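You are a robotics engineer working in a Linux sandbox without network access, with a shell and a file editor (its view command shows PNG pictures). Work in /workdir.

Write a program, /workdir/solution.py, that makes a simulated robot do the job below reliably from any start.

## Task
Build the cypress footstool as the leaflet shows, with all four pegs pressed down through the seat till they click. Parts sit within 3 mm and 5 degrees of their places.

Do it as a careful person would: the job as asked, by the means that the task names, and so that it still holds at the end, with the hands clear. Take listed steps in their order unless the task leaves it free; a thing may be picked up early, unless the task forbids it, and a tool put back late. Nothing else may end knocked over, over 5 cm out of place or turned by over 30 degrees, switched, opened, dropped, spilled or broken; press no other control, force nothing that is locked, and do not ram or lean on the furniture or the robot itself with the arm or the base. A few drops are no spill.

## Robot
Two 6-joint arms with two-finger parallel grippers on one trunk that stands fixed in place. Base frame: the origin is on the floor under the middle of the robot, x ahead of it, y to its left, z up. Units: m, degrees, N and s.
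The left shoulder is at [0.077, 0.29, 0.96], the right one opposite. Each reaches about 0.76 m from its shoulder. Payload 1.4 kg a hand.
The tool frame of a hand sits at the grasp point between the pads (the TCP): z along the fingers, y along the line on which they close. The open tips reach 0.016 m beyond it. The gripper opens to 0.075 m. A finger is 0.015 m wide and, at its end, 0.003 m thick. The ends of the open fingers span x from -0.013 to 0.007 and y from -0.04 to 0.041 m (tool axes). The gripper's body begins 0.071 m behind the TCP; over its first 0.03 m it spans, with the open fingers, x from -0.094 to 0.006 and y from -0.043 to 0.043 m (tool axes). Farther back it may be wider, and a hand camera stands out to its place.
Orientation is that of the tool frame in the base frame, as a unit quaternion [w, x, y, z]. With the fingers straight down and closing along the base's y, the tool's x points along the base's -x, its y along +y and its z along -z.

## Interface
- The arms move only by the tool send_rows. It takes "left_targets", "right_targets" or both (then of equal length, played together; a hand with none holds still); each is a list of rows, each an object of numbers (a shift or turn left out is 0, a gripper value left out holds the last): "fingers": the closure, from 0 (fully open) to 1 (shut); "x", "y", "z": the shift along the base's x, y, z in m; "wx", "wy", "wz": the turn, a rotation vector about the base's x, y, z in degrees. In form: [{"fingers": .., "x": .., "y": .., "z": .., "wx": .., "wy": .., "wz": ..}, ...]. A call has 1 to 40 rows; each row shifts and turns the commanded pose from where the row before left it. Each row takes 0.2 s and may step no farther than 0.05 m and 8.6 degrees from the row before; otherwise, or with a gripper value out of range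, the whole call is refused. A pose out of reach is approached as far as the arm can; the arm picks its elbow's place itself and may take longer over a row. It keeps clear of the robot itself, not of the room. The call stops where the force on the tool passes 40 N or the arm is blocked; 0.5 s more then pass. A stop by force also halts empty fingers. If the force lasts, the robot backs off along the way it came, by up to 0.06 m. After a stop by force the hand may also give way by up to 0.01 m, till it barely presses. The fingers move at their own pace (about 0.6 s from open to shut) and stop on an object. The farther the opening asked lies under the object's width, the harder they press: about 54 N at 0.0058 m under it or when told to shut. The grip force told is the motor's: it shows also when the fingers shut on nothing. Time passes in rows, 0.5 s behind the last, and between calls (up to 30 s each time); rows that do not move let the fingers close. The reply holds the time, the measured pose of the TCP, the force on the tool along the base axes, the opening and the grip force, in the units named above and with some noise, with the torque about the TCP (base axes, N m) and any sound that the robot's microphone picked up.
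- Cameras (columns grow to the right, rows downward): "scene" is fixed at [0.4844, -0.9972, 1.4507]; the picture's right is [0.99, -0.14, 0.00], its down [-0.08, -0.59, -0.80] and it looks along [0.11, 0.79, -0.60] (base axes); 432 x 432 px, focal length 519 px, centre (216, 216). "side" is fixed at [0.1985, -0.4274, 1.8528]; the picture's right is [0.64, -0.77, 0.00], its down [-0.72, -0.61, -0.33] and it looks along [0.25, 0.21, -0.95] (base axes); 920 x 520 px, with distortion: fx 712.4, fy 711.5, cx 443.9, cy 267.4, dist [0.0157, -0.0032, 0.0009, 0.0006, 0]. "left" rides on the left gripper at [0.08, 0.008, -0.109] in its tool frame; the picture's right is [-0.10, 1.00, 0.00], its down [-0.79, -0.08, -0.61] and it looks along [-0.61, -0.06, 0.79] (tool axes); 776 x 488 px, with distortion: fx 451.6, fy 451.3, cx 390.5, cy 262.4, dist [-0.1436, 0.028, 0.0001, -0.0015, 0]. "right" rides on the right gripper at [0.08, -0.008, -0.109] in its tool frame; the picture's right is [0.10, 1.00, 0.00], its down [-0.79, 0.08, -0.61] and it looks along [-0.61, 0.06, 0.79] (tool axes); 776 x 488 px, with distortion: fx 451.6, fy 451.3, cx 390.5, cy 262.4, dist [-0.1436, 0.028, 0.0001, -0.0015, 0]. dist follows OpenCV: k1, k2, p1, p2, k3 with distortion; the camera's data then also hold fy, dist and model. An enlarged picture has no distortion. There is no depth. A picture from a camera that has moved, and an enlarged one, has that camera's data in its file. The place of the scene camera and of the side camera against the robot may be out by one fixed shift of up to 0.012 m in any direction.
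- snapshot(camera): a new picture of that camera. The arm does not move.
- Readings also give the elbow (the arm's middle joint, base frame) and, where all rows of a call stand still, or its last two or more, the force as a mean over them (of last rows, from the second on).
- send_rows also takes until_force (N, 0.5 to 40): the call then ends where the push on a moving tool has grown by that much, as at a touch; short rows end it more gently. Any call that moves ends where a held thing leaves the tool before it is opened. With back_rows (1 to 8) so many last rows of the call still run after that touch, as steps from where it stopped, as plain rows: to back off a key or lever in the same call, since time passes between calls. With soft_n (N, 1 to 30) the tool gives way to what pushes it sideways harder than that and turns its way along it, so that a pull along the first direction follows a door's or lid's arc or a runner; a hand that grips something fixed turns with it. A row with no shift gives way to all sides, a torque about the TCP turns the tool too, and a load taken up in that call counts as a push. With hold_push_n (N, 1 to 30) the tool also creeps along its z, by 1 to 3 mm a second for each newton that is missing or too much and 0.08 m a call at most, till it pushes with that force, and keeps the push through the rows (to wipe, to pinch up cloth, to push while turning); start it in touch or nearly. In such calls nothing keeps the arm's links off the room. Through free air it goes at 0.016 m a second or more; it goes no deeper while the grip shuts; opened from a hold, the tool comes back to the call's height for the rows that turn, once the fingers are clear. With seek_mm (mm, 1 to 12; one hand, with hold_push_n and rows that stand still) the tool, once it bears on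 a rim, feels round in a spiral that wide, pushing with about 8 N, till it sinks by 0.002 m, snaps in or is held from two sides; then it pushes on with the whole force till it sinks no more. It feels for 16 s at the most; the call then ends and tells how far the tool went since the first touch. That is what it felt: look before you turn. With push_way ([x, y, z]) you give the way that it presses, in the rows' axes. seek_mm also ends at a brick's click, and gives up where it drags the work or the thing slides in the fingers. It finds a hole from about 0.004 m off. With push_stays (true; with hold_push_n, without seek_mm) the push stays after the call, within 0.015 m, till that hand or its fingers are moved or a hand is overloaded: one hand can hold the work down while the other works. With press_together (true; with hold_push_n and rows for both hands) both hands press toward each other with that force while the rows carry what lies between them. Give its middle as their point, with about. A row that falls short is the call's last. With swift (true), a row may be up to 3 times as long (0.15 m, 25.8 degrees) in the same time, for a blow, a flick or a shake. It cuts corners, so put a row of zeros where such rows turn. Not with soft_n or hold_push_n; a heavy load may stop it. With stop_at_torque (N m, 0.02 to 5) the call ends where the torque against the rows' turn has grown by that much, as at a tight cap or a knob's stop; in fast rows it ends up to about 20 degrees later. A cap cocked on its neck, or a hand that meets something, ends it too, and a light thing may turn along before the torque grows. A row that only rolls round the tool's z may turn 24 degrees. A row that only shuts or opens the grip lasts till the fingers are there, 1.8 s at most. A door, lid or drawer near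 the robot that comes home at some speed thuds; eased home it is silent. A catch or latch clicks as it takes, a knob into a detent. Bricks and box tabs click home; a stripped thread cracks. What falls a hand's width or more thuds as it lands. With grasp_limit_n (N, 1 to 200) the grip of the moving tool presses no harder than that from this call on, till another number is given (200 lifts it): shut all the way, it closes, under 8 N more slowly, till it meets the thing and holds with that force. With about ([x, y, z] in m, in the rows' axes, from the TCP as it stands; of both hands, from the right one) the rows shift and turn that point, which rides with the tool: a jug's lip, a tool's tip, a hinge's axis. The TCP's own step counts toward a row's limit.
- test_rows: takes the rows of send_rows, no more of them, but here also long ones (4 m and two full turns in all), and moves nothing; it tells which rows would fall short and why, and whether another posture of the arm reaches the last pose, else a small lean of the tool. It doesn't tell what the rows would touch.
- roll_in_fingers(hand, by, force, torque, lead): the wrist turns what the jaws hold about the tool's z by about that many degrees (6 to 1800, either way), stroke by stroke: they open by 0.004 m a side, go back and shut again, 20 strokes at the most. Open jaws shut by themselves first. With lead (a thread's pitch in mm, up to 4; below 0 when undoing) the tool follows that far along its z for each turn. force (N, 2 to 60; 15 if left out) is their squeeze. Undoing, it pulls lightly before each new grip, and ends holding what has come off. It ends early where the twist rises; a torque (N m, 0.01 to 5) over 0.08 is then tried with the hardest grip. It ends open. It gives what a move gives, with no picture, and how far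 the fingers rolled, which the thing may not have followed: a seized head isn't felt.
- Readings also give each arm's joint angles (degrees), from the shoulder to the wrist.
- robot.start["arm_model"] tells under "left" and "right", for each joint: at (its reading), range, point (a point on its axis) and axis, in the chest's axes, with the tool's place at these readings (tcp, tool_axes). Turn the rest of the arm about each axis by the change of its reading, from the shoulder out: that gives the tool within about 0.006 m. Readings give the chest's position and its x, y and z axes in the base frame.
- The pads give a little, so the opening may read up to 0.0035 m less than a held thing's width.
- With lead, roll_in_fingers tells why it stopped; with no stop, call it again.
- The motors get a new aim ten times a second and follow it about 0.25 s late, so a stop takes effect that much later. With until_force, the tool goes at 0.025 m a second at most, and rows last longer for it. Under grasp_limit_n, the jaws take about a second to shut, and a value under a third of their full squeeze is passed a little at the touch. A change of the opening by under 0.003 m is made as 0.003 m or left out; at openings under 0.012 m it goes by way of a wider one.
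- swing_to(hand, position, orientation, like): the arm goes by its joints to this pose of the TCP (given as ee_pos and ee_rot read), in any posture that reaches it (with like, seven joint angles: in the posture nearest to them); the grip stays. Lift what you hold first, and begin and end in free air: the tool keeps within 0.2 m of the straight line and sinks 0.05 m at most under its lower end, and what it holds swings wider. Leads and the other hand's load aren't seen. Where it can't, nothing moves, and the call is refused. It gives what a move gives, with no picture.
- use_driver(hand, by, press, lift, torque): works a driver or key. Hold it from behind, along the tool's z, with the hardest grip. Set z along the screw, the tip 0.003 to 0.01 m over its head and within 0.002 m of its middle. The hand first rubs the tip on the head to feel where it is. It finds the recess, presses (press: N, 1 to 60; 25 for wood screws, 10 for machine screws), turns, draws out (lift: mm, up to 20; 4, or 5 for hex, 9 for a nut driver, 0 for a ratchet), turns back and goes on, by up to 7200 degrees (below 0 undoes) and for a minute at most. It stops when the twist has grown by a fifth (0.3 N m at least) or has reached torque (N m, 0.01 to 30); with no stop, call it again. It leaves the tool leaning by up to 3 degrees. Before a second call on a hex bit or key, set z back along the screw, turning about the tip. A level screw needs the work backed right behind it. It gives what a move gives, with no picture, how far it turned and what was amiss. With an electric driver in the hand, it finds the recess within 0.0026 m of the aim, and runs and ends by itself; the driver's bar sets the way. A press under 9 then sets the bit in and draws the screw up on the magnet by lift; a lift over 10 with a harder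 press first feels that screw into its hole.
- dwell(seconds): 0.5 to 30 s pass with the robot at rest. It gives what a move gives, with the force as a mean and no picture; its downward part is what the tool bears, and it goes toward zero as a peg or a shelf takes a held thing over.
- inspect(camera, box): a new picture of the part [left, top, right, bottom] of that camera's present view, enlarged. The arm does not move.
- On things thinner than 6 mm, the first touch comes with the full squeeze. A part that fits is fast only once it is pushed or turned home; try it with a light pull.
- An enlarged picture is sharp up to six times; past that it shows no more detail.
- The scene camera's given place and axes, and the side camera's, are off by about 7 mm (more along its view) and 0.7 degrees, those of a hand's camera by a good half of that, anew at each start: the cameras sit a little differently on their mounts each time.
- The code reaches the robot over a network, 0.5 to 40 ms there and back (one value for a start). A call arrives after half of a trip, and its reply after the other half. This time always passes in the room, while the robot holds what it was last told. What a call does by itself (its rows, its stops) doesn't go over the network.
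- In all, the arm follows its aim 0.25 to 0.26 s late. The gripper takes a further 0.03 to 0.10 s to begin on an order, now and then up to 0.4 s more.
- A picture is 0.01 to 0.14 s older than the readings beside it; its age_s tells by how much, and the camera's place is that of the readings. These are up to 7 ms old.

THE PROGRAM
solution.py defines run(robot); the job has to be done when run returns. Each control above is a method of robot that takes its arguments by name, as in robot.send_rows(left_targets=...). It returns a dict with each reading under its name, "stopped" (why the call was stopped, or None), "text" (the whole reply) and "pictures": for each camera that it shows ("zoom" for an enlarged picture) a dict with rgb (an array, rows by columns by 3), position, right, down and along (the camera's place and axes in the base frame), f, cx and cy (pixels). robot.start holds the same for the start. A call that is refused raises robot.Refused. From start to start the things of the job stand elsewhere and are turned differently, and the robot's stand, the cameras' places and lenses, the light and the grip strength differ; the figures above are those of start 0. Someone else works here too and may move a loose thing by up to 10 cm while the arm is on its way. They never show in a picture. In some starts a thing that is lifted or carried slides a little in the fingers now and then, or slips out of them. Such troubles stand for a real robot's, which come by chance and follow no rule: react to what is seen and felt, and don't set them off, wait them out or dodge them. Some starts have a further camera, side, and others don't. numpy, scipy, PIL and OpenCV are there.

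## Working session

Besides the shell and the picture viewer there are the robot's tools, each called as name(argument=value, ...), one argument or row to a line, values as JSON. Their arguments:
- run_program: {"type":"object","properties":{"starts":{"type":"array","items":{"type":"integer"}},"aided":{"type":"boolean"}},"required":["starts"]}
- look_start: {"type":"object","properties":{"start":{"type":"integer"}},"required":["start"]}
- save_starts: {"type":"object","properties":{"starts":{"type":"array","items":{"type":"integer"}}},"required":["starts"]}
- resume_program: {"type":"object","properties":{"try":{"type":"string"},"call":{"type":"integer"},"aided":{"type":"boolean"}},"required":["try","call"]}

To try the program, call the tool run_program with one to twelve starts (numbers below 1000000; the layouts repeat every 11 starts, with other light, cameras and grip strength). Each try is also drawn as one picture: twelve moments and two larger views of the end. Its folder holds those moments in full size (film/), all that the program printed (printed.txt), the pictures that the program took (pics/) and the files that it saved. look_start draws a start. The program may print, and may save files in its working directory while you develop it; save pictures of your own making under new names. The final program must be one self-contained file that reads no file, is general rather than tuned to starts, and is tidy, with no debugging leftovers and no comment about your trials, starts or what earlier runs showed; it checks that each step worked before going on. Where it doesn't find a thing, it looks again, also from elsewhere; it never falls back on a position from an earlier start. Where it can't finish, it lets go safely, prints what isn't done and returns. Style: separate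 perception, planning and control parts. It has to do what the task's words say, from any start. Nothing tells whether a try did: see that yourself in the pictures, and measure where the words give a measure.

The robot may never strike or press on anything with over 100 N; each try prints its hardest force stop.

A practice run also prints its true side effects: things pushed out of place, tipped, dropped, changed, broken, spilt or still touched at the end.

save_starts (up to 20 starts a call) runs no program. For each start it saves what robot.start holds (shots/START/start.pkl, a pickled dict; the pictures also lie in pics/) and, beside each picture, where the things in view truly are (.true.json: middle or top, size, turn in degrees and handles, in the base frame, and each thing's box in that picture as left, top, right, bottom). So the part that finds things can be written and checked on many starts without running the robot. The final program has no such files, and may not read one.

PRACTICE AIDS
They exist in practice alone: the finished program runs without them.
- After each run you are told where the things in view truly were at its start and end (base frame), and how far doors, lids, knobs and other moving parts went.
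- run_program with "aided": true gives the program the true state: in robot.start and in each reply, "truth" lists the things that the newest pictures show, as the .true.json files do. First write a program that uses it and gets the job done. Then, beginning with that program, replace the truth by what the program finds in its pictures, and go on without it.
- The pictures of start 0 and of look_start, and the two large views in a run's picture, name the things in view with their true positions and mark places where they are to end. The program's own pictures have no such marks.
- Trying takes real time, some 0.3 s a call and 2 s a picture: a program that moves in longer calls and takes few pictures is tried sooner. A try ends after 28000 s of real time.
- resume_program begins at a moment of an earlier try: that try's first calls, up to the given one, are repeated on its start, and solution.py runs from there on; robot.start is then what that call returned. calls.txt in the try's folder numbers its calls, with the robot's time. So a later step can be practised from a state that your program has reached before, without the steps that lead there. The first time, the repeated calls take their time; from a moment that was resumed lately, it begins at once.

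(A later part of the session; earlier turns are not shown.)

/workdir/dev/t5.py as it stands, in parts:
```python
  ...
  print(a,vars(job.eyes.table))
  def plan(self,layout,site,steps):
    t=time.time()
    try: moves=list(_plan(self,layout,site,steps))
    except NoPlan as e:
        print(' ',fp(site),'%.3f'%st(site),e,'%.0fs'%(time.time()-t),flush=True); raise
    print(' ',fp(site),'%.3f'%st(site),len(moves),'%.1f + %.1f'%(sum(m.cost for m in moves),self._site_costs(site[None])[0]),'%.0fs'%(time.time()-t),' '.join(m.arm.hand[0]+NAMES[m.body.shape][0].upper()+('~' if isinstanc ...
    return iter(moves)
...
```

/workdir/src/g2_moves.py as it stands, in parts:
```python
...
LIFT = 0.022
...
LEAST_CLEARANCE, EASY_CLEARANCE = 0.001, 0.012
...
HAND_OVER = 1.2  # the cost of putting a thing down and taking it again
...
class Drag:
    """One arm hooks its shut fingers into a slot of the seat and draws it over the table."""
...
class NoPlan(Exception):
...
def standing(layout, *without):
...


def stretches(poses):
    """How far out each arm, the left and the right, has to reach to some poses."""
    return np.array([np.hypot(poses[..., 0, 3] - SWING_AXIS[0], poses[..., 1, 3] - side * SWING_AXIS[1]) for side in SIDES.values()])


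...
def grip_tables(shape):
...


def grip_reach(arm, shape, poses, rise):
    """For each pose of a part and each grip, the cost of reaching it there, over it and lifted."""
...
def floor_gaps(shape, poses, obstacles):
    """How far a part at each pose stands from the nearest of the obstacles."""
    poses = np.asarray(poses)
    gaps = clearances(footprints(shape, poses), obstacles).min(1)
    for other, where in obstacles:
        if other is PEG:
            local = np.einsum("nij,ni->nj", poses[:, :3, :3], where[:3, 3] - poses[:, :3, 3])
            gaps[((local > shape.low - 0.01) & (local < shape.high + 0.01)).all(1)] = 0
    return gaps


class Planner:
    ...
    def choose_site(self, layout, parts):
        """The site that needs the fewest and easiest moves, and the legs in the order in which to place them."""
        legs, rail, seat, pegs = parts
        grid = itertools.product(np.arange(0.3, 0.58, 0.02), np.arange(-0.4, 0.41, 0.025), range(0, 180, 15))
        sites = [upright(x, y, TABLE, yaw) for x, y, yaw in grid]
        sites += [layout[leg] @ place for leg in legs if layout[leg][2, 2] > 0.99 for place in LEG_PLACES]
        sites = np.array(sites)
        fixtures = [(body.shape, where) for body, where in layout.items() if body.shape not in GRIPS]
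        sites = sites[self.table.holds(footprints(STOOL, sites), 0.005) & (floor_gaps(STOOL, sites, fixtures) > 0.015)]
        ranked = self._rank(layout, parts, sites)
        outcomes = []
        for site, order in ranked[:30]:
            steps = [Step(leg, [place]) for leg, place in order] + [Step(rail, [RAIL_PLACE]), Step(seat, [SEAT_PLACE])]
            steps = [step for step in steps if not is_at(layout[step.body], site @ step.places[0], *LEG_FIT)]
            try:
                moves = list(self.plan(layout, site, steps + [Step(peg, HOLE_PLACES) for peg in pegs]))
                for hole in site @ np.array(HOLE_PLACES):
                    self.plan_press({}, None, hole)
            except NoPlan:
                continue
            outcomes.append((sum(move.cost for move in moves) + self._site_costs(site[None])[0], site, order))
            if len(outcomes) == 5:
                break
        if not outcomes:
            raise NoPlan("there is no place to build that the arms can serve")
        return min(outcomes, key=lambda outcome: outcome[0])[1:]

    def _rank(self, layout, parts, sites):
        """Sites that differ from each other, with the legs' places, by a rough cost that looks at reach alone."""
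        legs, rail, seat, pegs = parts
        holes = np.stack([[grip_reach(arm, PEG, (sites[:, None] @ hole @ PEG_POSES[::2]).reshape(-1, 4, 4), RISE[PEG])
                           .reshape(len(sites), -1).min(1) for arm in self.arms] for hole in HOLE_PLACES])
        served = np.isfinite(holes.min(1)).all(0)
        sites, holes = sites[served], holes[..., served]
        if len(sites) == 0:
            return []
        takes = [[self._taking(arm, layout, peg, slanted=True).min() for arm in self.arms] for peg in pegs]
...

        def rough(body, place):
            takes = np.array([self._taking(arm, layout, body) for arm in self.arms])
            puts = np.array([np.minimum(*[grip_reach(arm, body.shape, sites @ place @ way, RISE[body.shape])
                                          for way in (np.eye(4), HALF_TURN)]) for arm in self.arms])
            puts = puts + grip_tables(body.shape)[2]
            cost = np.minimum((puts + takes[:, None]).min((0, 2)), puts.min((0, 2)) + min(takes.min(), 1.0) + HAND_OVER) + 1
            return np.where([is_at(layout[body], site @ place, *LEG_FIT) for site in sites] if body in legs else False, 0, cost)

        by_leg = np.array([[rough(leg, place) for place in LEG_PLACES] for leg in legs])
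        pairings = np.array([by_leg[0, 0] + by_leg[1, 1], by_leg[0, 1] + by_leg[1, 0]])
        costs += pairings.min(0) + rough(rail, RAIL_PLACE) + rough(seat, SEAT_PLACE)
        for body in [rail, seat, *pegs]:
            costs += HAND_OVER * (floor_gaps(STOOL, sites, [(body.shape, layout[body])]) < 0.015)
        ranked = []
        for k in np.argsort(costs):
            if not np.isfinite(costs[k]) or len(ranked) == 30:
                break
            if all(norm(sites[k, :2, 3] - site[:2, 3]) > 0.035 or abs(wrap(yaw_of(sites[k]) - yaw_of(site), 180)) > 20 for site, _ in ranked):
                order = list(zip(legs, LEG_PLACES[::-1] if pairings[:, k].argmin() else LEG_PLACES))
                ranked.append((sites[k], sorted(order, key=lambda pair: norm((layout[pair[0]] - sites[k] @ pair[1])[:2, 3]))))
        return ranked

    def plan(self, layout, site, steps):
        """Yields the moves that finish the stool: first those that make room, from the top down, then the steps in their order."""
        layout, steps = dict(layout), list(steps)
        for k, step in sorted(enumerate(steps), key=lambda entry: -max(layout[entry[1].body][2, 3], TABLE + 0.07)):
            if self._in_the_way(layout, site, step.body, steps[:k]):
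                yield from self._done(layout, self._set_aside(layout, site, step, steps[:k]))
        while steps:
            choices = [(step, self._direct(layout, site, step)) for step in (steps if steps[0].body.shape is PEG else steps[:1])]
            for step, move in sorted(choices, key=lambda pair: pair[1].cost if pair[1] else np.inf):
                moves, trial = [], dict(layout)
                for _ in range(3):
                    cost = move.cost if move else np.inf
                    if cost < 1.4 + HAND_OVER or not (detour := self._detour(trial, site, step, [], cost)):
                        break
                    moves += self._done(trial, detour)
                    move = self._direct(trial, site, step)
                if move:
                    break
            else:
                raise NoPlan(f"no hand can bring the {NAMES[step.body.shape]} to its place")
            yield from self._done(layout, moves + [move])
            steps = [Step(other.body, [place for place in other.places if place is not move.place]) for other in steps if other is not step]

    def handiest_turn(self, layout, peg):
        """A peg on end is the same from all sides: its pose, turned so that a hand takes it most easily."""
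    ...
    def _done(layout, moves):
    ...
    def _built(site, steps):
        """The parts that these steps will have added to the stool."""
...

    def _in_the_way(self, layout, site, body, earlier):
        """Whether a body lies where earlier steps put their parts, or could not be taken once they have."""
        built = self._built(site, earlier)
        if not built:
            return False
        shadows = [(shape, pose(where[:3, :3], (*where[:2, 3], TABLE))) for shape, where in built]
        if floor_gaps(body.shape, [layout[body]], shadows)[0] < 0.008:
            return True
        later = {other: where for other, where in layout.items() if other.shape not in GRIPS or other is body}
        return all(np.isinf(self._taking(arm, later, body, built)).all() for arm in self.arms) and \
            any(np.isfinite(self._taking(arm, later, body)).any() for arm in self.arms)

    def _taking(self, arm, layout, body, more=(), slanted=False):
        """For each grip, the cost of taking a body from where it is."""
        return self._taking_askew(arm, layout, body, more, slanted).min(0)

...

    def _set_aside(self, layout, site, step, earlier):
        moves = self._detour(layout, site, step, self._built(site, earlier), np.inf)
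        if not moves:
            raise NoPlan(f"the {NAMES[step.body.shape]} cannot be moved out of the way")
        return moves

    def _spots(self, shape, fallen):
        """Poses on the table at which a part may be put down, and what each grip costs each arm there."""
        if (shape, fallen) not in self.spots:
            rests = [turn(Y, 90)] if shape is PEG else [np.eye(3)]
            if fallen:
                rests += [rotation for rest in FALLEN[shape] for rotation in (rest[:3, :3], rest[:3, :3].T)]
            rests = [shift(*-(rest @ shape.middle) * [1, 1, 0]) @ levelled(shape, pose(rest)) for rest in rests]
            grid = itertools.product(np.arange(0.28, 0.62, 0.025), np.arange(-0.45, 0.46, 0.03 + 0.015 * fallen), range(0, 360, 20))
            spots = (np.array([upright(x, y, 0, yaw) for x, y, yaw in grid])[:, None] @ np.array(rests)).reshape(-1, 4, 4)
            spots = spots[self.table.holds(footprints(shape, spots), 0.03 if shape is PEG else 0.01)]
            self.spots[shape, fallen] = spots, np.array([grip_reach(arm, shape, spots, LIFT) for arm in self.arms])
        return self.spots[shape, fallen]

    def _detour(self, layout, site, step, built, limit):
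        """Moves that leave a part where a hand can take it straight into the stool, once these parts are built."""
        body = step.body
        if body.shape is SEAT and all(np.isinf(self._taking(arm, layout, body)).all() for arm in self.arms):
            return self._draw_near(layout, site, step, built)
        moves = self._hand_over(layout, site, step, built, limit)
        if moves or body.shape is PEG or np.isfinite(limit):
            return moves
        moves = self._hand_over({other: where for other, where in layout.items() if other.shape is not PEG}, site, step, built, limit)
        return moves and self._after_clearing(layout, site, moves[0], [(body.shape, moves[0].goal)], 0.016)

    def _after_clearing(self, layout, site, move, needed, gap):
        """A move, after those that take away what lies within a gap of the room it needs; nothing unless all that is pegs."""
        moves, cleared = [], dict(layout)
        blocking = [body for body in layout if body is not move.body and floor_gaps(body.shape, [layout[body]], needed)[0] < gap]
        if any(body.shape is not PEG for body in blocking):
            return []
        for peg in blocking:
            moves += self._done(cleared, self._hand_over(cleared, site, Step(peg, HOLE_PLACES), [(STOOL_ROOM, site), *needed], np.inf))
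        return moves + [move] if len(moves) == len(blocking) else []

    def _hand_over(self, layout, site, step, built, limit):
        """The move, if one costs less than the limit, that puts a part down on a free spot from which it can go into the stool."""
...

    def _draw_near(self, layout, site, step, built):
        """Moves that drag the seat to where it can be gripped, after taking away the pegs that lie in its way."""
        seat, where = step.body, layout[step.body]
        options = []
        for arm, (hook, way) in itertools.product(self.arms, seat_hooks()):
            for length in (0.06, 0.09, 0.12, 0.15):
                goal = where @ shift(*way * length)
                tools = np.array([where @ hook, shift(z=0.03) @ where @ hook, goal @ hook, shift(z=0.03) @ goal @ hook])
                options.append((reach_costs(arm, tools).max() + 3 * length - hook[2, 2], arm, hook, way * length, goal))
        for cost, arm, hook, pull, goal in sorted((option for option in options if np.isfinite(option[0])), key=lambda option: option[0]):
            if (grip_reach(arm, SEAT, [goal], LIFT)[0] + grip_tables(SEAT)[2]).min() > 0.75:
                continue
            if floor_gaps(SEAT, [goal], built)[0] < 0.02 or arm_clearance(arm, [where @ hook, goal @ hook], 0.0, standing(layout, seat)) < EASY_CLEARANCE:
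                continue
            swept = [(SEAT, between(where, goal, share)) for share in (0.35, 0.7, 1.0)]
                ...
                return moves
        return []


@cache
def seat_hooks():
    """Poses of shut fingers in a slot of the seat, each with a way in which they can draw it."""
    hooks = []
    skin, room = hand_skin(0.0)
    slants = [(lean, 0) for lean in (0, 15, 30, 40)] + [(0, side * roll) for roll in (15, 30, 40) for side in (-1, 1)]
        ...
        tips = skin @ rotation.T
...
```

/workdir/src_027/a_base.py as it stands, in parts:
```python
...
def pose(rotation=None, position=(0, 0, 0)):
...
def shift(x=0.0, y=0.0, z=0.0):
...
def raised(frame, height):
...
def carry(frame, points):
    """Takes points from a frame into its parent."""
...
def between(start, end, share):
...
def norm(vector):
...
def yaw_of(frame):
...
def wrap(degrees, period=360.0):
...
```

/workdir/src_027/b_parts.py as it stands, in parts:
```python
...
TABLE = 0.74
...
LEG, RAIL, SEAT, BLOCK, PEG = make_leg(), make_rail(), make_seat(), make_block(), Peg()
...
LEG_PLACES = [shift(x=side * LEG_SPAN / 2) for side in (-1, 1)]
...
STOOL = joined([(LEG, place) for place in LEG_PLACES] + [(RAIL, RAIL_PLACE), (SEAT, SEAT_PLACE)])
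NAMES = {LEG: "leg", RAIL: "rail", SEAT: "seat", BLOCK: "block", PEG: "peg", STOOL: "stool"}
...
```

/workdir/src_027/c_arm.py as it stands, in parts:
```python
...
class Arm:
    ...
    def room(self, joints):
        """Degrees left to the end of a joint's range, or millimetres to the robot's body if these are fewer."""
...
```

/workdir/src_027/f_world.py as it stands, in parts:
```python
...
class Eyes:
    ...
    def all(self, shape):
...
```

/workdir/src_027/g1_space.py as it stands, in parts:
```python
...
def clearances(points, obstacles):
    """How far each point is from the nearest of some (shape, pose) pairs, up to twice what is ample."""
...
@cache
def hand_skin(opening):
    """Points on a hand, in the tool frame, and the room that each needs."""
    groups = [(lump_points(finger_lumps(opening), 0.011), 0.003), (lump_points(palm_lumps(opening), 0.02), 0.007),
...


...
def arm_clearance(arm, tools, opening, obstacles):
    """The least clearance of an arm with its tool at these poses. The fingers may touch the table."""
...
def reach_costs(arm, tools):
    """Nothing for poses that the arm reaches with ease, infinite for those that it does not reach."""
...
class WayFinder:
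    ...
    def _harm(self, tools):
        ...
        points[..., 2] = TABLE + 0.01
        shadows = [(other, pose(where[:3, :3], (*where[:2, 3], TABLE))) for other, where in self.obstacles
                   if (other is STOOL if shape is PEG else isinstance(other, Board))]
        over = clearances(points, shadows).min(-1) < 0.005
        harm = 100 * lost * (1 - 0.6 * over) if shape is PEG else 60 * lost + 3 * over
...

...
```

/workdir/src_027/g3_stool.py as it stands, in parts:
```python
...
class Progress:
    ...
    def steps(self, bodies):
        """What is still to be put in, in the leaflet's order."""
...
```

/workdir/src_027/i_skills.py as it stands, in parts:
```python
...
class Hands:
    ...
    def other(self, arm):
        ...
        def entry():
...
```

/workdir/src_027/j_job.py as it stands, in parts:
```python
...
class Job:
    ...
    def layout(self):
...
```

View /workdir/view/m1.png

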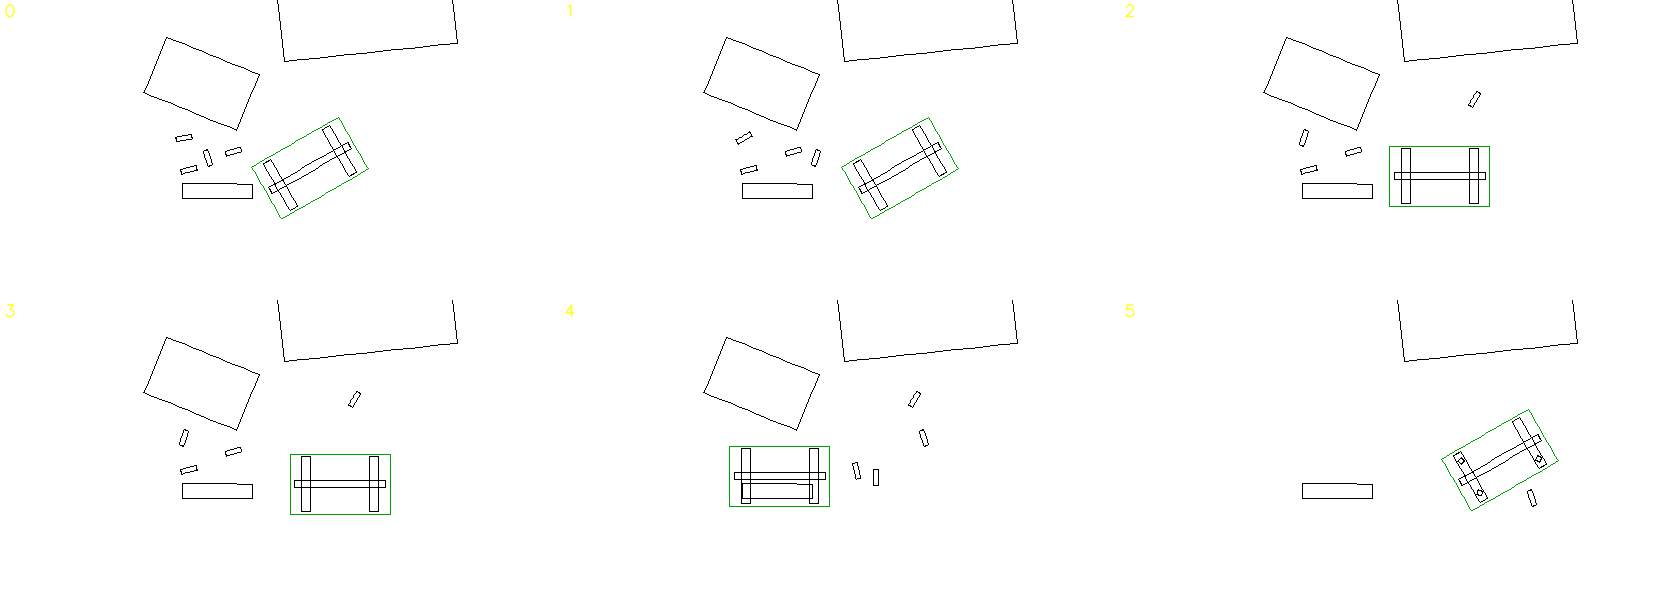

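```bash
cd /workdir && dev/ed <<'E'
sub('g2','''    for other, where in obstacles:
        if other is PEG:
            local = np.einsum("nij,ni->nj", poses[:, :3, :3], where[:3, 3] - poses[:, :3, 3])
            gaps[((local > shape.low - 0.01) & (local < shape.high + 0.01)).all(1)] = 0
''','''    for other, where in obstacles:
        local = np.einsum("nij,ni->nj", poses[:, :3, :3], np.r_[carry(where, other.middle)[:2], TABLE] - poses[:, :3, 3])
        gaps[((local > shape.low - 0.01) & (local < shape.high + 0.01)).all(1)] = 0
''')
sub('g2','''def stretches(poses):''','''def without_pegs(layout):
    return {body: where for body, where in layout.items() if body.shape is not PEG}


def stretches(poses):''')
sub('g2','''        def rough(body, place):
            takes = np.array([self._taking(arm, layout, body) for arm in self.arms])
''','''        drag = next(self._drags(layout, seat), None)
        drawn = {**without_pegs(layout), seat: drag.goal} if drag else layout

        def rough(body, place):
            takes = np.array([self._taking(arm, drawn if body is seat else layout, body) for arm in self.arms])
''')
sub('g2','''            cost = np.minimum((puts + takes[:, None]).min((0, 2)), puts.min((0, 2)) + min(takes.min(), 1.0) + HAND_OVER) + 1
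''','''            detour = min(takes.min(), 1.0) + HAND_OVER * (2 if body is seat else 1)
            cost = np.minimum((puts + takes[:, None]).min((0, 2)), puts.min((0, 2)) + detour) + 1
''')
sub('g2','''        layout, steps = dict(layout), list(steps)
        for k, step in sorted(''','''        layout, steps = dict(layout), list(steps)
        for k, step in enumerate(steps):
            yield from self._done(layout, self._draw_near(layout, site, step.body, self._built(site, steps[:k])))
        for k, step in sorted(''')
sub('g2','''            yield from self._done(layout, moves + [move])
''','''            yield from self._done(layout, moves + [move])
            if step.body.shape is PEG:
                del layout[step.body]
''')
cut('g2','''        body = step.body
        if body.shape is SEAT and all(''','''    def _after_clearing''','''        body = step.body
        moves = self._draw_near(layout, site, body, built) or self._hand_over(layout, site, step, built, limit)
        if moves or body.shape is PEG or np.isfinite(limit):
            return moves
        moves = self._hand_over(without_pegs(layout), site, step, built, limit)
        return moves and self._after_clearing(layout, site, moves[0], [(body.shape, moves[0].goal)], 0.016)

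''')
cut('g2','''    def _draw_near(self''','''

@cache
def seat_hooks''','''    def _drags(self, layout, seat):
        """Yields, for a seat that no hand can grip, the drags that would change this if no pegs were in the way; the easiest first."""
        if seat.shape is not SEAT or any(np.isfinite(self._taking(arm, layout, seat)).any() for arm in self.arms):
            return
        where, boards, drags = layout[seat], standing(without_pegs(layout), seat), []
        for arm, (hook, way), length in itertools.product(self.arms, seat_hooks(), (0.06, 0.09, 0.12, 0.15)):
            goal = where @ shift(*way * length)
            tools = np.array([where @ hook, goal @ hook])
            cost = reach_costs(arm, np.vstack([tools, raised(tools, 0.03)])).max() + 3 * length - hook[2, 2]
            drags += [Drag(arm, seat, hook, way * length, goal, cost)] * bool(np.isfinite(cost))
        for drag in sorted(drags, key=lambda drag: drag.cost):
            if (grip_reach(drag.arm, SEAT, [drag.goal], LIFT)[0] + grip_tables(SEAT)[2]).min() <= 0.75:
                if arm_clearance(drag.arm, drag.tools(), 0.0, boards) >= EASY_CLEARANCE:
                    yield drag

    def _draw_near(self, layout, site, body, built):
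        """Moves that drag a seat that is out of reach to where it can be gripped, after taking away the pegs in its way."""
        for drag in self._drags(layout, body):
            swept = [(SEAT, between(layout[body], drag.goal, share)) for share in (0.35, 0.7, 1.0)]
            if floor_gaps(SEAT, [drag.goal], shadows(built))[0] >= 0.02 and (moves := self._after_clearing(layout, site, drag, swept, 0.006)):
                return moves
        return []
''')
sub('g2','''        shadows = [(shape, pose(where[:3, :3], (*where[:2, 3], TABLE))) for shape, where in built]
        if floor_gaps(body.shape, [layout[body]], shadows)[0] < 0.008:''','''        if floor_gaps(body.shape, [layout[body]], shadows(built))[0] < 0.008:''')
sub('g1','''        shadows = [(other, pose(where[:3, :3], (*where[:2, 3], TABLE))) for other, where in self.obstacles
                   if (other is STOOL if shape is PEG else isinstance(other, Board))]
        over = clearances(points, shadows).min(-1) < 0.005''','''        below = [(other, where) for other, where in self.obstacles if (other is STOOL if shape is PEG else isinstance(other, Board))]
        over = clearances(points, shadows(below)).min(-1) < 0.005''')
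sub('g1','''@cache
def hand_skin''','''def shadows(obstacles):
    """The same obstacles, let down to the table."""
    return [(shape, pose(where[:3, :3], (*where[:2, 3], TABLE))) for shape, where in obstacles]


@cache
def hand_skin''')
E
grep -n "def raised" -A6 src/a_base.py; cd dev; (python t5.py 21:59 19:48 > /tmp/s1.txt 2>&1 &) ; python t5.py 27:70 27:81; sleep 15; cat /tmp/s1.txt
```

```text
42:def raised(frame, height):
43-    return shift(z=height) @ frame
44-
45-
46-def inverse(frame):
47-    return pose(frame[:3, :3].T, -frame[:3, :3].T @ frame[:3, 3])
48-
27:70 {'low': array([ 0.342 , -0.4072]), 'high': array([0.8072, 0.3401])}
  [480.0 -150.0 740.0] y120.0 t0.0 0.512 13 17.6 + 2.1 5s lP* lP* lS~ lP* rP* rL rL rR lS lP rP lP rP
  [460.0 -75.0 740.0] y105.0 t0.0 0.507 14 18.9 + 2.5 6s lP* rP* lS~ rR* rP* rL rL rR lS rP rP lP rP* rP
  [440.0 -125.0 740.0] y90.0 t0.0 0.499 13 17.8 + 2.9 4s lP* lP* lS~ rP* rL rL rR lS rP lP rP rP* rP
  [500.0 -75.0 740.0] y105.0 t0.0 0.541 14 19.8 + 2.6 5s lP* rP* lS~ rR* rP* rP* rL rL rR lS rP rP rP lP
  [460.0 -200.0 740.0] y105.0 t0.0 0.467 no hand can bring the seat to its place 5s
  [500.0 -100.0 740.0] y135.0 t0.0 0.560 no hand can bring the peg to its place 4s
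  [500.0 -200.0 740.0] y90.0 t0.0 0.520 the peg cannot be moved out of the way 4s
  [460.0 -200.0 740.0] y75.0 t0.0 0.497 no hand can bring the seat to its place 4s
  [480.0 -275.0 740.0] y90.0 t0.0 0.479 no hand can bring the seat to its place 4s
  [500.0 -250.0 740.0] y120.0 t0.0 0.522 the peg cannot be moved out of the way 3s
  [520.0 -250.0 740.0] y75.0 t0.0 0.540 no hand can bring the seat to its place 3s
  [480.0 -250.0 740.0] y60.0 t0.0 0.512 no hand can bring the peg to its place 5s
  [480.0 -150.0 740.0] y90.0 t0.0 0.522 no hand can bring the seat to its place 4s
  [500.0 -250.0 740.0] y150.0 t0.0 0.539 no hand can bring the seat to its place 4s
  [520.0 -200.0 740.0] y120.0 t0.0 0.545 no hand can bring the seat to its place 3s
  [440.0 -250.0 740.0] y90.0 t0.0 0.447 16 21.1 + 2.7 3s lP* lP* lS~ rR* rL rL rR rP* rP* lS* rS rP rP rP rP* rP
27:81 {'low': array([ 0.362 , -0.4045]), 'high': array([0.8229, 0.3429])}
  [500.0 -150.0 740.0] y120.0 t0.0 0.532 the peg cannot be moved out of the way 3s
  [480.0 -75.0 740.0] y105.0 t0.0 0.524 the peg cannot be moved out of the way 3s
  [480.0 -125.0 740.0] y90.0 t0.0 0.534 the peg cannot be moved out of the way 2s
  [480.0 -200.0 740.0] y90.0 t0.0 0.501 the peg cannot be moved out of the way 3s
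  [520.0 -200.0 740.0] y90.0 t0.0 0.539 18 24.5 + 2.2 7s lP* lP* lS~ rR* lP* rP* rL rL rR lP* lP* rP* lS* rS rP rP rP lP
  [500.0 -250.0 740.0] y75.0 t0.0 0.521 no hand can bring the seat to its place 4s
  [500.0 -250.0 740.0] y105.0 t0.0 0.507 no hand can bring the seat to its place 4s
  [520.0 -100.0 740.0] y135.0 t0.0 0.579 no hand can bring the peg to its place 4s
  [520.0 -100.0 740.0] y105.0 t0.0 0.565 the peg cannot be moved out of the way 2s
  [460.0 -250.0 740.0] y90.0 t0.0 0.466 no hand can bring the seat to its place 3s
  [520.0 -200.0 740.0] y120.0 t0.0 0.545 no hand can bring the peg to its place 4s
  [520.0 -250.0 740.0] y135.0 t0.0 0.553 no hand can bring the peg to its place 5s
  [540.0 -250.0 740.0] y105.0 t0.0 0.547 no hand can bring the seat to its place 4s
  [520.0 -150.0 740.0] y90.0 t0.0 0.558 the peg cannot be moved out of the way 3s
  [520.0 -250.0 740.0] y45.0 t0.0 0.558 no hand can bring the seat to its place 4s
  [500.0 -200.0 740.0] y60.0 t0.0 0.544 the peg cannot be moved out of the way 3s
  [540.0 -250.0 740.0] y75.0 t0.0 0.559 no hand can bring the seat to its place 3s
  [520.0 -200.0 740.0] y150.0 t0.0 0.565 no hand can bring the peg to its place 5s
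  [500.0 -150.0 740.0] y60.0 t0.0 0.560 the peg cannot be moved out of the way 2s
  [540.0 -175.0 740.0] y60.0 t0.0 0.589 no hand can bring the peg to its place 4s
  [560.0 -250.0 740.0] y135.0 t0.0 0.593 no hand can bring the peg to its place 3s
  [520.0 -150.0 740.0] y150.0 t0.0 0.576 no hand can bring the peg to its place 4s
  [520.0 -125.0 740.0] y30.0 t0.0 0.584 no hand can bring the seat to its place 4s
21:59 {'low': array([ 0.342 , -0.4248]), 'high': array([0.8086, 0.3216])}
  [460.0 -150.0 740.0] y105.0 t0.0 0.488 the peg cannot be moved out of the way 4s
  [460.0 -100.0 740.0] y105.0 t0.0 0.515 14 18.9 + 2.5 6s lP* rP* lS~ rR* rP* rL rL rR lS lP rP rP rP* rP
  [500.0 -125.0 740.0] y135.0 t0.0 0.553 no hand can bring the peg to its place 4s
  [500.0 -100.0 740.0] y105.0 t0.0 0.548 14 19.1 + 2.9 5s lP* lP* lS~ rR* rP* rP* rL rL rR lS rP rP lP lP
  [500.0 -225.0 740.0] y90.0 t0.0 0.512 19 27.0 + 1.5 8s lP* lP* lS~ lP* lP* rR* lP* rP* rL rL rR lP* lP* lS* rS lP rP rP rP
  [500.0 -225.0 740.0] y135.0 t0.0 0.535 no hand can bring the peg to its place 7s
  [460.0 -225.0 740.0] y75.0 t0.0 0.489 no hand can bring the peg to its place 6s
  [460.0 -200.0 740.0] y105.0 t0.0 0.467 no hand can bring the seat to its place 4s
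  [480.0 -275.0 740.0] y90.0 t0.0 0.479 no hand can bring the seat to its place 4s
  [500.0 -275.0 740.0] y30.0 t0.0 0.537 no hand can bring the peg to its place 5s
  [500.0 -175.0 740.0] y90.0 t0.0 0.529 no hand can bring the seat to its place 4s
  [520.0 -275.0 740.0] y105.0 t0.0 0.528 20 26.9 + 1.5 6s lP* lP* lS~ lP* lP* lP* rR* rP* rL rL rR rP* rP* lP* lS* rS rP rP rP rP
  [500.0 -175.0 740.0] y135.0 t0.0 0.541 no hand can bring the peg to its place 4s
  [500.0 -225.0 740.0] y60.0 t0.0 0.537 no hand can bring the peg to its place 5s
  [500.0 -275.0 740.0] y135.0 t0.0 0.533 no hand can bring the peg to its place 3s
  [480.0 -175.0 740.0] y60.0 t0.0 0.532 no hand can bring the seat to its place 3s
  [460.0 -125.0 740.0] y75.0 t0.0 0.527 no hand can bring the seat to its place 3s
  [440.0 -275.0 740.0] y90.0 t0.0 0.440 16 21.0 + 2.7 4s lP* lP* lS~ rR* rL rL rR rP* lP* lP* lS* rS rP rP rP rP
19:48 {'low': array([ 0.346 , -0.4166]), 'high': array([0.8083, 0.3314])}
  [480.0 -150.0 740.0] y120.0 t0.0 0.512 the peg cannot be moved out of the way 4s
  [460.0 -100.0 740.0] y105.0 t0.0 0.515 14 19.2 + 2.6 6s lP* rP* lS~ rR* lP* rL rL rR lS lP rP rP rP* rP
  [440.0 -150.0 740.0] y90.0 t0.0 0.487 13 17.6 + 2.9 3s lP* lP* lS~ rP* rL rL rR lS rP rP lP rP* rP
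  [500.0 -75.0 740.0] y105.0 t0.0 0.541 14 19.7 + 2.7 3s lP* rP* lS~ rR* rP* rP* rL rL rR lS rP lP rP rP
  [500.0 -100.0 740.0] y135.0 t0.0 0.560 no hand can bring the peg to its place 5s
  [500.0 -225.0 740.0] y90.0 t0.0 0.512 18 24.4 + 1.5 7s lP* lP* lS~ lP* rR* rP* rL rL rR rP* lP* lP* lS* rS rP rP rP lP
  [460.0 -225.0 740.0] y75.0 t0.0 0.489 no hand can bring the peg to its place 5s
  [460.0 -200.0 740.0] y105.0 t0.0 0.467 no hand can bring the seat to its place 3s
  [480.0 -275.0 740.0] y90.0 t0.0 0.479 17 23.6 + 1.5 4s lP* lP* lS~ rR* rP* rL rL rR lP* rP* lP* lS* rS rP rP rP rP
```

```bash
cd /workdir/dev && python t4.py 27:81 0.48,-0.075,105 0.5,-0.15,120 0.48,-0.125,90 0.46,-0.1,90 0.52,-0.2,120 0.5,-0.25,105
```

```text
SITE 0.48,-0.075,105
l peg*(15,1.2) l peg*(15,1.4) l drag 1.1 r rail*(22,1.2) l peg*(28,1.5)   handover peg [670.9 -184.0 746.0] y152.3 t90.0 inf []
    takes [np.float64(inf), np.float64(0.2)] puts [np.float64(0.2), np.float64(0.2)]
the peg cannot be moved out of the way

SITE 0.5,-0.15,120
l peg*(15,1.2) l peg*(0,1.3) l drag 1.1 r peg*(28,1.5)   handover peg [670.9 -184.0 746.0] y152.3 t90.0 inf []
    takes [np.float64(inf), np.float64(inf)] puts [np.float64(0.2), np.float64(0.2)]
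the peg cannot be moved out of the way

SITE 0.48,-0.125,90
l peg*(15,1.2) l peg*(0,1.3) l drag 1.1 l peg*(28,1.5)   handover peg [670.9 -184.0 746.0] y152.3 t90.0 inf []
    takes [np.float64(inf), np.float64(inf)] puts [np.float64(0.2), np.float64(0.2)]
the peg cannot be moved out of the way

SITE 0.46,-0.1,90
l peg*(15,1.2) l peg*(0,1.3) l drag 1.1 r rail*(22,1.2) l peg*(45,1.5)   handover peg [670.9 -184.0 746.0] y152.3 t90.0 inf []
    takes [np.float64(inf), np.float64(0.2)] puts [np.float64(0.2), np.float64(0.2)]
the peg cannot be moved out of the way

SITE 0.52,-0.2,120
l peg*(15,1.2) l peg*(15,1.3) l drag 1.1 r rail*(22,1.2) l peg*(28,1.5) r peg*(45,1.4) r leg(12,1.0) r leg(40,1.4) r rail(12,1.2)   handover seat [595.4 243.5 740.0] y68.2 t0.0 inf []
    takes [np.float64(0.0), np.float64(inf)] puts [np.float64(inf), np.float64(0.0)]
r peg*(45,1.5) l peg*(15,1.2) l peg*(28,1.3) l seat*(32,1.3) r seat(40,2.2) r peg(-45,1.4) r peg(-45,1.4) r peg(-45,1.4)   handover peg [455.0 -30.0 746.0] y160.0 t90.0 inf []
    takes [np.float64(0.2), np.float64(0.2)] puts [np.float64(inf), np.float64(inf)]
no hand can bring the peg to its place

SITE 0.5,-0.25,105
l peg*(15,1.2) l peg*(15,1.3) l drag 1.1 r rail*(22,1.2) r peg*(45,1.4) r leg(12,1.0) r leg(40,1.4) r rail(12,1.0)   handover seat [595.4 243.5 740.0] y68.2 t0.0 inf []
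    takes [np.float64(0.0), np.float64(inf)] puts [np.float64(inf), np.float64(0.0)]
  handover peg [490.7 -39.7 746.0] y-172.0 t90.0 inf []
    takes [np.float64(0.0), np.float64(0.0)] puts [np.float64(inf), np.float64(0.2)]
  handover peg [530.0 60.0 746.0] y-160.0 t90.0 inf []
    takes [np.float64(0.0), np.float64(0.2)] puts [np.float64(inf), np.float64(0.2)]
  handover peg [505.0 90.0 746.0] y180.0 t90.0 inf []
    takes [np.float64(0.0), np.float64(0.2)] puts [np.float64(inf), np.float64(0.2)]
  handover peg [480.0 -0.0 746.0] y-160.0 t90.0 inf []
    takes [np.float64(0.0), np.float64(0.0)] puts [np.float64(inf), np.float64(0.2)]
no hand can bring the seat to its place
```

View /workdir/view/m1.png

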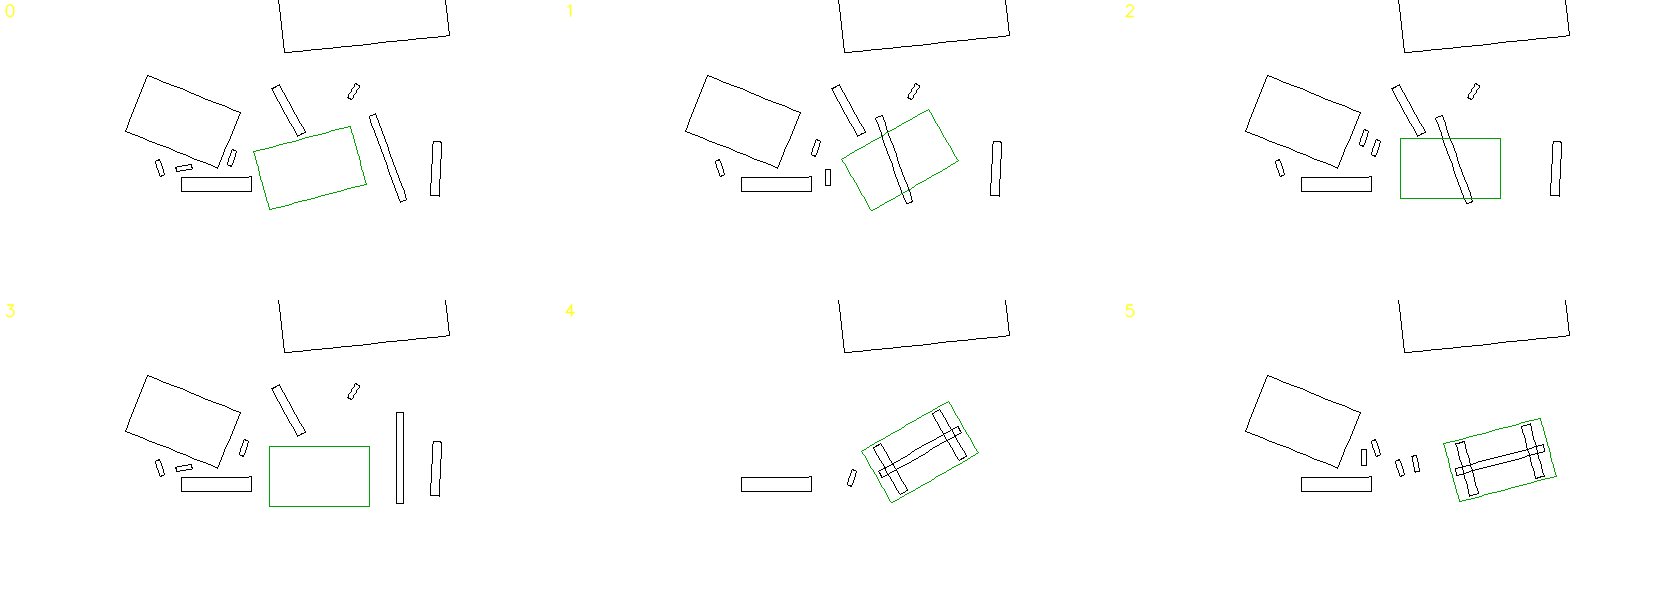

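```bash
cd /workdir && dev/ed <<'E'
cut('g2','''    def plan(self, layout, site, steps):''','''            choices = [(step''','''    def plan(self, layout, site, steps):
        """Yields the moves that finish the stool: the steps in their order, each after those that make room."""
        layout, steps = dict(layout), list(steps)
        while steps:
            yield from self._making_room(layout, site, steps)
''')
cut('g2','''    def _in_the_way(self''','''    def _taking(self''','''    def _making_room(self, layout, site, steps):
        """Yields the moves that draw the seat near and clear the site, from the top down, as far as there are free spots by now."""
        for k, step in enumerate(steps):
            yield from self._done(layout, self._draw_near(layout, site, step.body, self._built(site, steps[:k])))
        staying = {body: where for body, where in layout.items() if all(body is not step.body for step in steps)}
        for k, step in sorted(enumerate(steps), key=lambda entry: -max(layout[entry[1].body][2, 3], TABLE + 0.07)):
            later, built = {**staying, step.body: layout[step.body]}, self._built(site, steps[:k])
            if self._in_the_way(later, step.body, built):
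                moves = self._detour(layout, site, step, built, np.inf)
                if not moves and self._in_the_way(later, step.body, built[:1]):
                    raise NoPlan(f"the {NAMES[step.body.shape]} cannot be moved out of the way")
                yield from self._done(layout, moves)

    def _in_the_way(self, layout, body, built):
        """Whether a body lies where some parts are to be built, or could not be taken once they are."""
        if not built:
            return False
        if floor_gaps(body.shape, [layout[body]], shadows(built))[0] < 0.008:
            return True
        return not self._can_take(layout, body, built) and self._can_take(layout, body)

    def _can_take(self, layout, body, more=()):
        return any(np.isfinite(self._taking(arm, layout, body, more)).any() for arm in self.arms)

''')
cut('g2','''    def _set_aside(self''','''    def _spots(''','')
sub('g2',"if seat.shape is not SEAT or any(np.isfinite(self._taking(arm, layout, seat)).any() for arm in self.arms):","if seat.shape is not SEAT or self._can_take(layout, seat):")
sub('g2','''        ranked = self._rank(layout, parts, sites)
        outcomes = []
        for site, order in ranked[:30]:
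''','''        outcomes = []
        for tried, (site, order) in enumerate(self._rank(layout, parts, sites)):
            if len(outcomes) >= 5 - tried // 12 and outcomes:
                break
''')
sub('g2','''            if len(outcomes) == 5:
                break
''','')
cut('g2','''        ranked = []
        for k in np.argsort(costs):''','''    def plan(self''','''        distinct, others = [], []
        for k in np.argsort(costs)[:min(np.isfinite(costs).sum(), 400)]:
            alike = any(norm((sites[k] - sites[other])[:2, 3]) <= 0.035 and abs(wrap(yaw_of(sites[k]) - yaw_of(sites[other]), 180)) <= 20
                        for other in distinct)
            (others if alike else distinct).append(k)
        ranked = []
        for k in distinct[:12] + others[:20] + distinct[12:30] + others[20:50]:
            order = zip(legs, LEG_PLACES[::-1] if pairings[:, k].argmin() else LEG_PLACES)
            ranked.append((sites[k], sorted(order, key=lambda pair: norm((layout[pair[0]] - sites[k] @ pair[1])[:2, 3]))))
        return ranked

''')
sub('g2','''"""Sites that differ from each other, with the legs' places, by a rough cost that looks at reach alone."""''','''"""Promising sites, with the legs' places, by a rough cost that looks at reach alone; first some that differ from each other."""''')
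E
cd dev; (python t5.py 21:59 19:48 > /tmp/s1.txt 2>&1 &) ; python t5.py 27:70 27:81; sleep 15; cat /tmp/s1.txt
```

```text
27:70 {'low': array([ 0.342 , -0.4072]), 'high': array([0.8072, 0.3401])}
  [480.0 -150.0 740.0] y120.0 t0.0 0.512 13 17.6 + 2.1 4s lP* lP* lS~ lP* rP* rL rL rR lS lP rP lP rP
  [460.0 -75.0 740.0] y105.0 t0.0 0.507 14 18.9 + 2.5 4s lP* rP* lS~ rR* rP* rL rL rR lS rP rP lP rP* rP
  [440.0 -125.0 740.0] y90.0 t0.0 0.499 13 17.8 + 2.9 3s lP* lP* lS~ rP* rL rL rR lS rP lP rP rP* rP
  [500.0 -75.0 740.0] y105.0 t0.0 0.541 14 19.8 + 2.6 3s lP* rP* lS~ rR* rP* rP* rL rL rR lS rP rP rP lP
  [460.0 -200.0 740.0] y105.0 t0.0 0.467 no hand can bring the seat to its place 3s
  [500.0 -100.0 740.0] y135.0 t0.0 0.560 no hand can bring the peg to its place 3s
  [500.0 -200.0 740.0] y90.0 t0.0 0.520 no hand can bring the seat to its place 3s
  [460.0 -200.0 740.0] y75.0 t0.0 0.497 no hand can bring the seat to its place 3s
  [480.0 -275.0 740.0] y90.0 t0.0 0.479 no hand can bring the seat to its place 3s
  [500.0 -250.0 740.0] y120.0 t0.0 0.522 no hand can bring the peg to its place 4s
  [520.0 -250.0 740.0] y75.0 t0.0 0.540 no hand can bring the seat to its place 2s
  [480.0 -250.0 740.0] y60.0 t0.0 0.512 no hand can bring the peg to its place 4s
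27:81 {'low': array([ 0.362 , -0.4045]), 'high': array([0.8229, 0.3429])}
  [500.0 -150.0 740.0] y120.0 t0.0 0.532 the peg cannot be moved out of the way 3s
  [480.0 -75.0 740.0] y105.0 t0.0 0.524 the peg cannot be moved out of the way 3s
  [480.0 -125.0 740.0] y90.0 t0.0 0.534 the peg cannot be moved out of the way 3s
  [480.0 -200.0 740.0] y90.0 t0.0 0.501 17 23.8 + 2.2 5s lP* lP* lS~ rR* lP* rL rP* rL rR lP* lP* lS* rS rP lP rP rP
  [520.0 -200.0 740.0] y90.0 t0.0 0.539 18 24.5 + 2.2 4s lP* lP* lS~ rR* lP* rP* rL rL rR lP* lP* rP* lS* rS rP rP rP lP
  [500.0 -250.0 740.0] y75.0 t0.0 0.521 no hand can bring the seat to its place 3s
  [500.0 -250.0 740.0] y105.0 t0.0 0.507 no hand can bring the seat to its place 3s
  [520.0 -100.0 740.0] y135.0 t0.0 0.579 no hand can bring the peg to its place 3s
  [520.0 -100.0 740.0] y105.0 t0.0 0.565 the peg cannot be moved out of the way 2s
  [460.0 -250.0 740.0] y90.0 t0.0 0.466 no hand can bring the seat to its place 3s
  [520.0 -200.0 740.0] y120.0 t0.0 0.545 no hand can bring the peg to its place 4s
  [520.0 -250.0 740.0] y135.0 t0.0 0.553 no hand can bring the peg to its place 4s
  [480.0 -100.0 740.0] y105.0 t0.0 0.531 the peg cannot be moved out of the way 2s
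  [480.0 -125.0 740.0] y105.0 t0.0 0.518 the peg cannot be moved out of the way 2s
  [460.0 -75.0 740.0] y90.0 t0.0 0.532 14 18.9 + 3.3 4s lP* lP* lS~ rR* rP* rL rP* rL rR lS rP rP lP lP
  [460.0 -100.0 740.0] y90.0 t0.0 0.529 15 19.7 + 3.2 3s lP* lP* lS~ rR* lP* rL rP* rL rR lS rP lP lP lP* rP
21:59 {'low': array([ 0.342 , -0.4248]), 'high': array([0.8086, 0.3216])}
  [460.0 -150.0 740.0] y105.0 t0.0 0.488 the peg cannot be moved out of the way 3s
  [460.0 -100.0 740.0] y105.0 t0.0 0.515 14 18.9 + 2.5 4s lP* rP* lS~ rR* rP* rL rL rR lS lP rP rP rP* rP
  [500.0 -125.0 740.0] y135.0 t0.0 0.553 no hand can bring the peg to its place 3s
  [500.0 -100.0 740.0] y105.0 t0.0 0.548 14 19.1 + 2.9 3s lP* lP* lS~ rR* rP* rP* rL rL rR lS rP rP lP lP
  [500.0 -225.0 740.0] y90.0 t0.0 0.512 19 27.0 + 1.5 5s lP* lP* lS~ lP* lP* rR* lP* rP* rL rL rR lP* lP* lS* rS lP rP rP rP
  [500.0 -225.0 740.0] y135.0 t0.0 0.535 no hand can bring the peg to its place 5s
  [460.0 -225.0 740.0] y75.0 t0.0 0.489 no hand can bring the peg to its place 4s
  [460.0 -200.0 740.0] y105.0 t0.0 0.467 no hand can bring the seat to its place 3s
  [480.0 -275.0 740.0] y90.0 t0.0 0.479 no hand can bring the seat to its place 3s
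  [500.0 -275.0 740.0] y30.0 t0.0 0.537 no hand can bring the peg to its place 3s
  [500.0 -175.0 740.0] y90.0 t0.0 0.529 no hand can bring the seat to its place 3s
  [520.0 -275.0 740.0] y105.0 t0.0 0.528 20 26.9 + 1.5 4s lP* lP* lS~ lP* lP* lP* rR* rP* rL rL rR rP* rP* lP* lS* rS rP rP rP rP
19:48 {'low': array([ 0.346 , -0.4166]), 'high': array([0.8083, 0.3314])}
  [480.0 -150.0 740.0] y120.0 t0.0 0.512 13 17.6 + 2.2 5s lP* lP* lS~ rP* rL lP* rL rR lS lP rP lP rP
  [460.0 -100.0 740.0] y105.0 t0.0 0.515 14 19.2 + 2.6 5s lP* rP* lS~ rR* lP* rL rL rR lS lP rP rP rP* rP
  [440.0 -150.0 740.0] y90.0 t0.0 0.487 13 17.6 + 2.9 3s lP* lP* lS~ rP* rL rL rR lS rP rP lP rP* rP
  [500.0 -75.0 740.0] y105.0 t0.0 0.541 14 19.7 + 2.7 3s lP* rP* lS~ rR* rP* rP* rL rL rR lS rP lP rP rP
  [500.0 -100.0 740.0] y135.0 t0.0 0.560 no hand can bring the peg to its place 3s
  [500.0 -225.0 740.0] y90.0 t0.0 0.512 18 24.4 + 1.5 5s lP* lP* lS~ lP* rR* rP* rL rL rR rP* lP* lP* lS* rS rP rP rP lP
```

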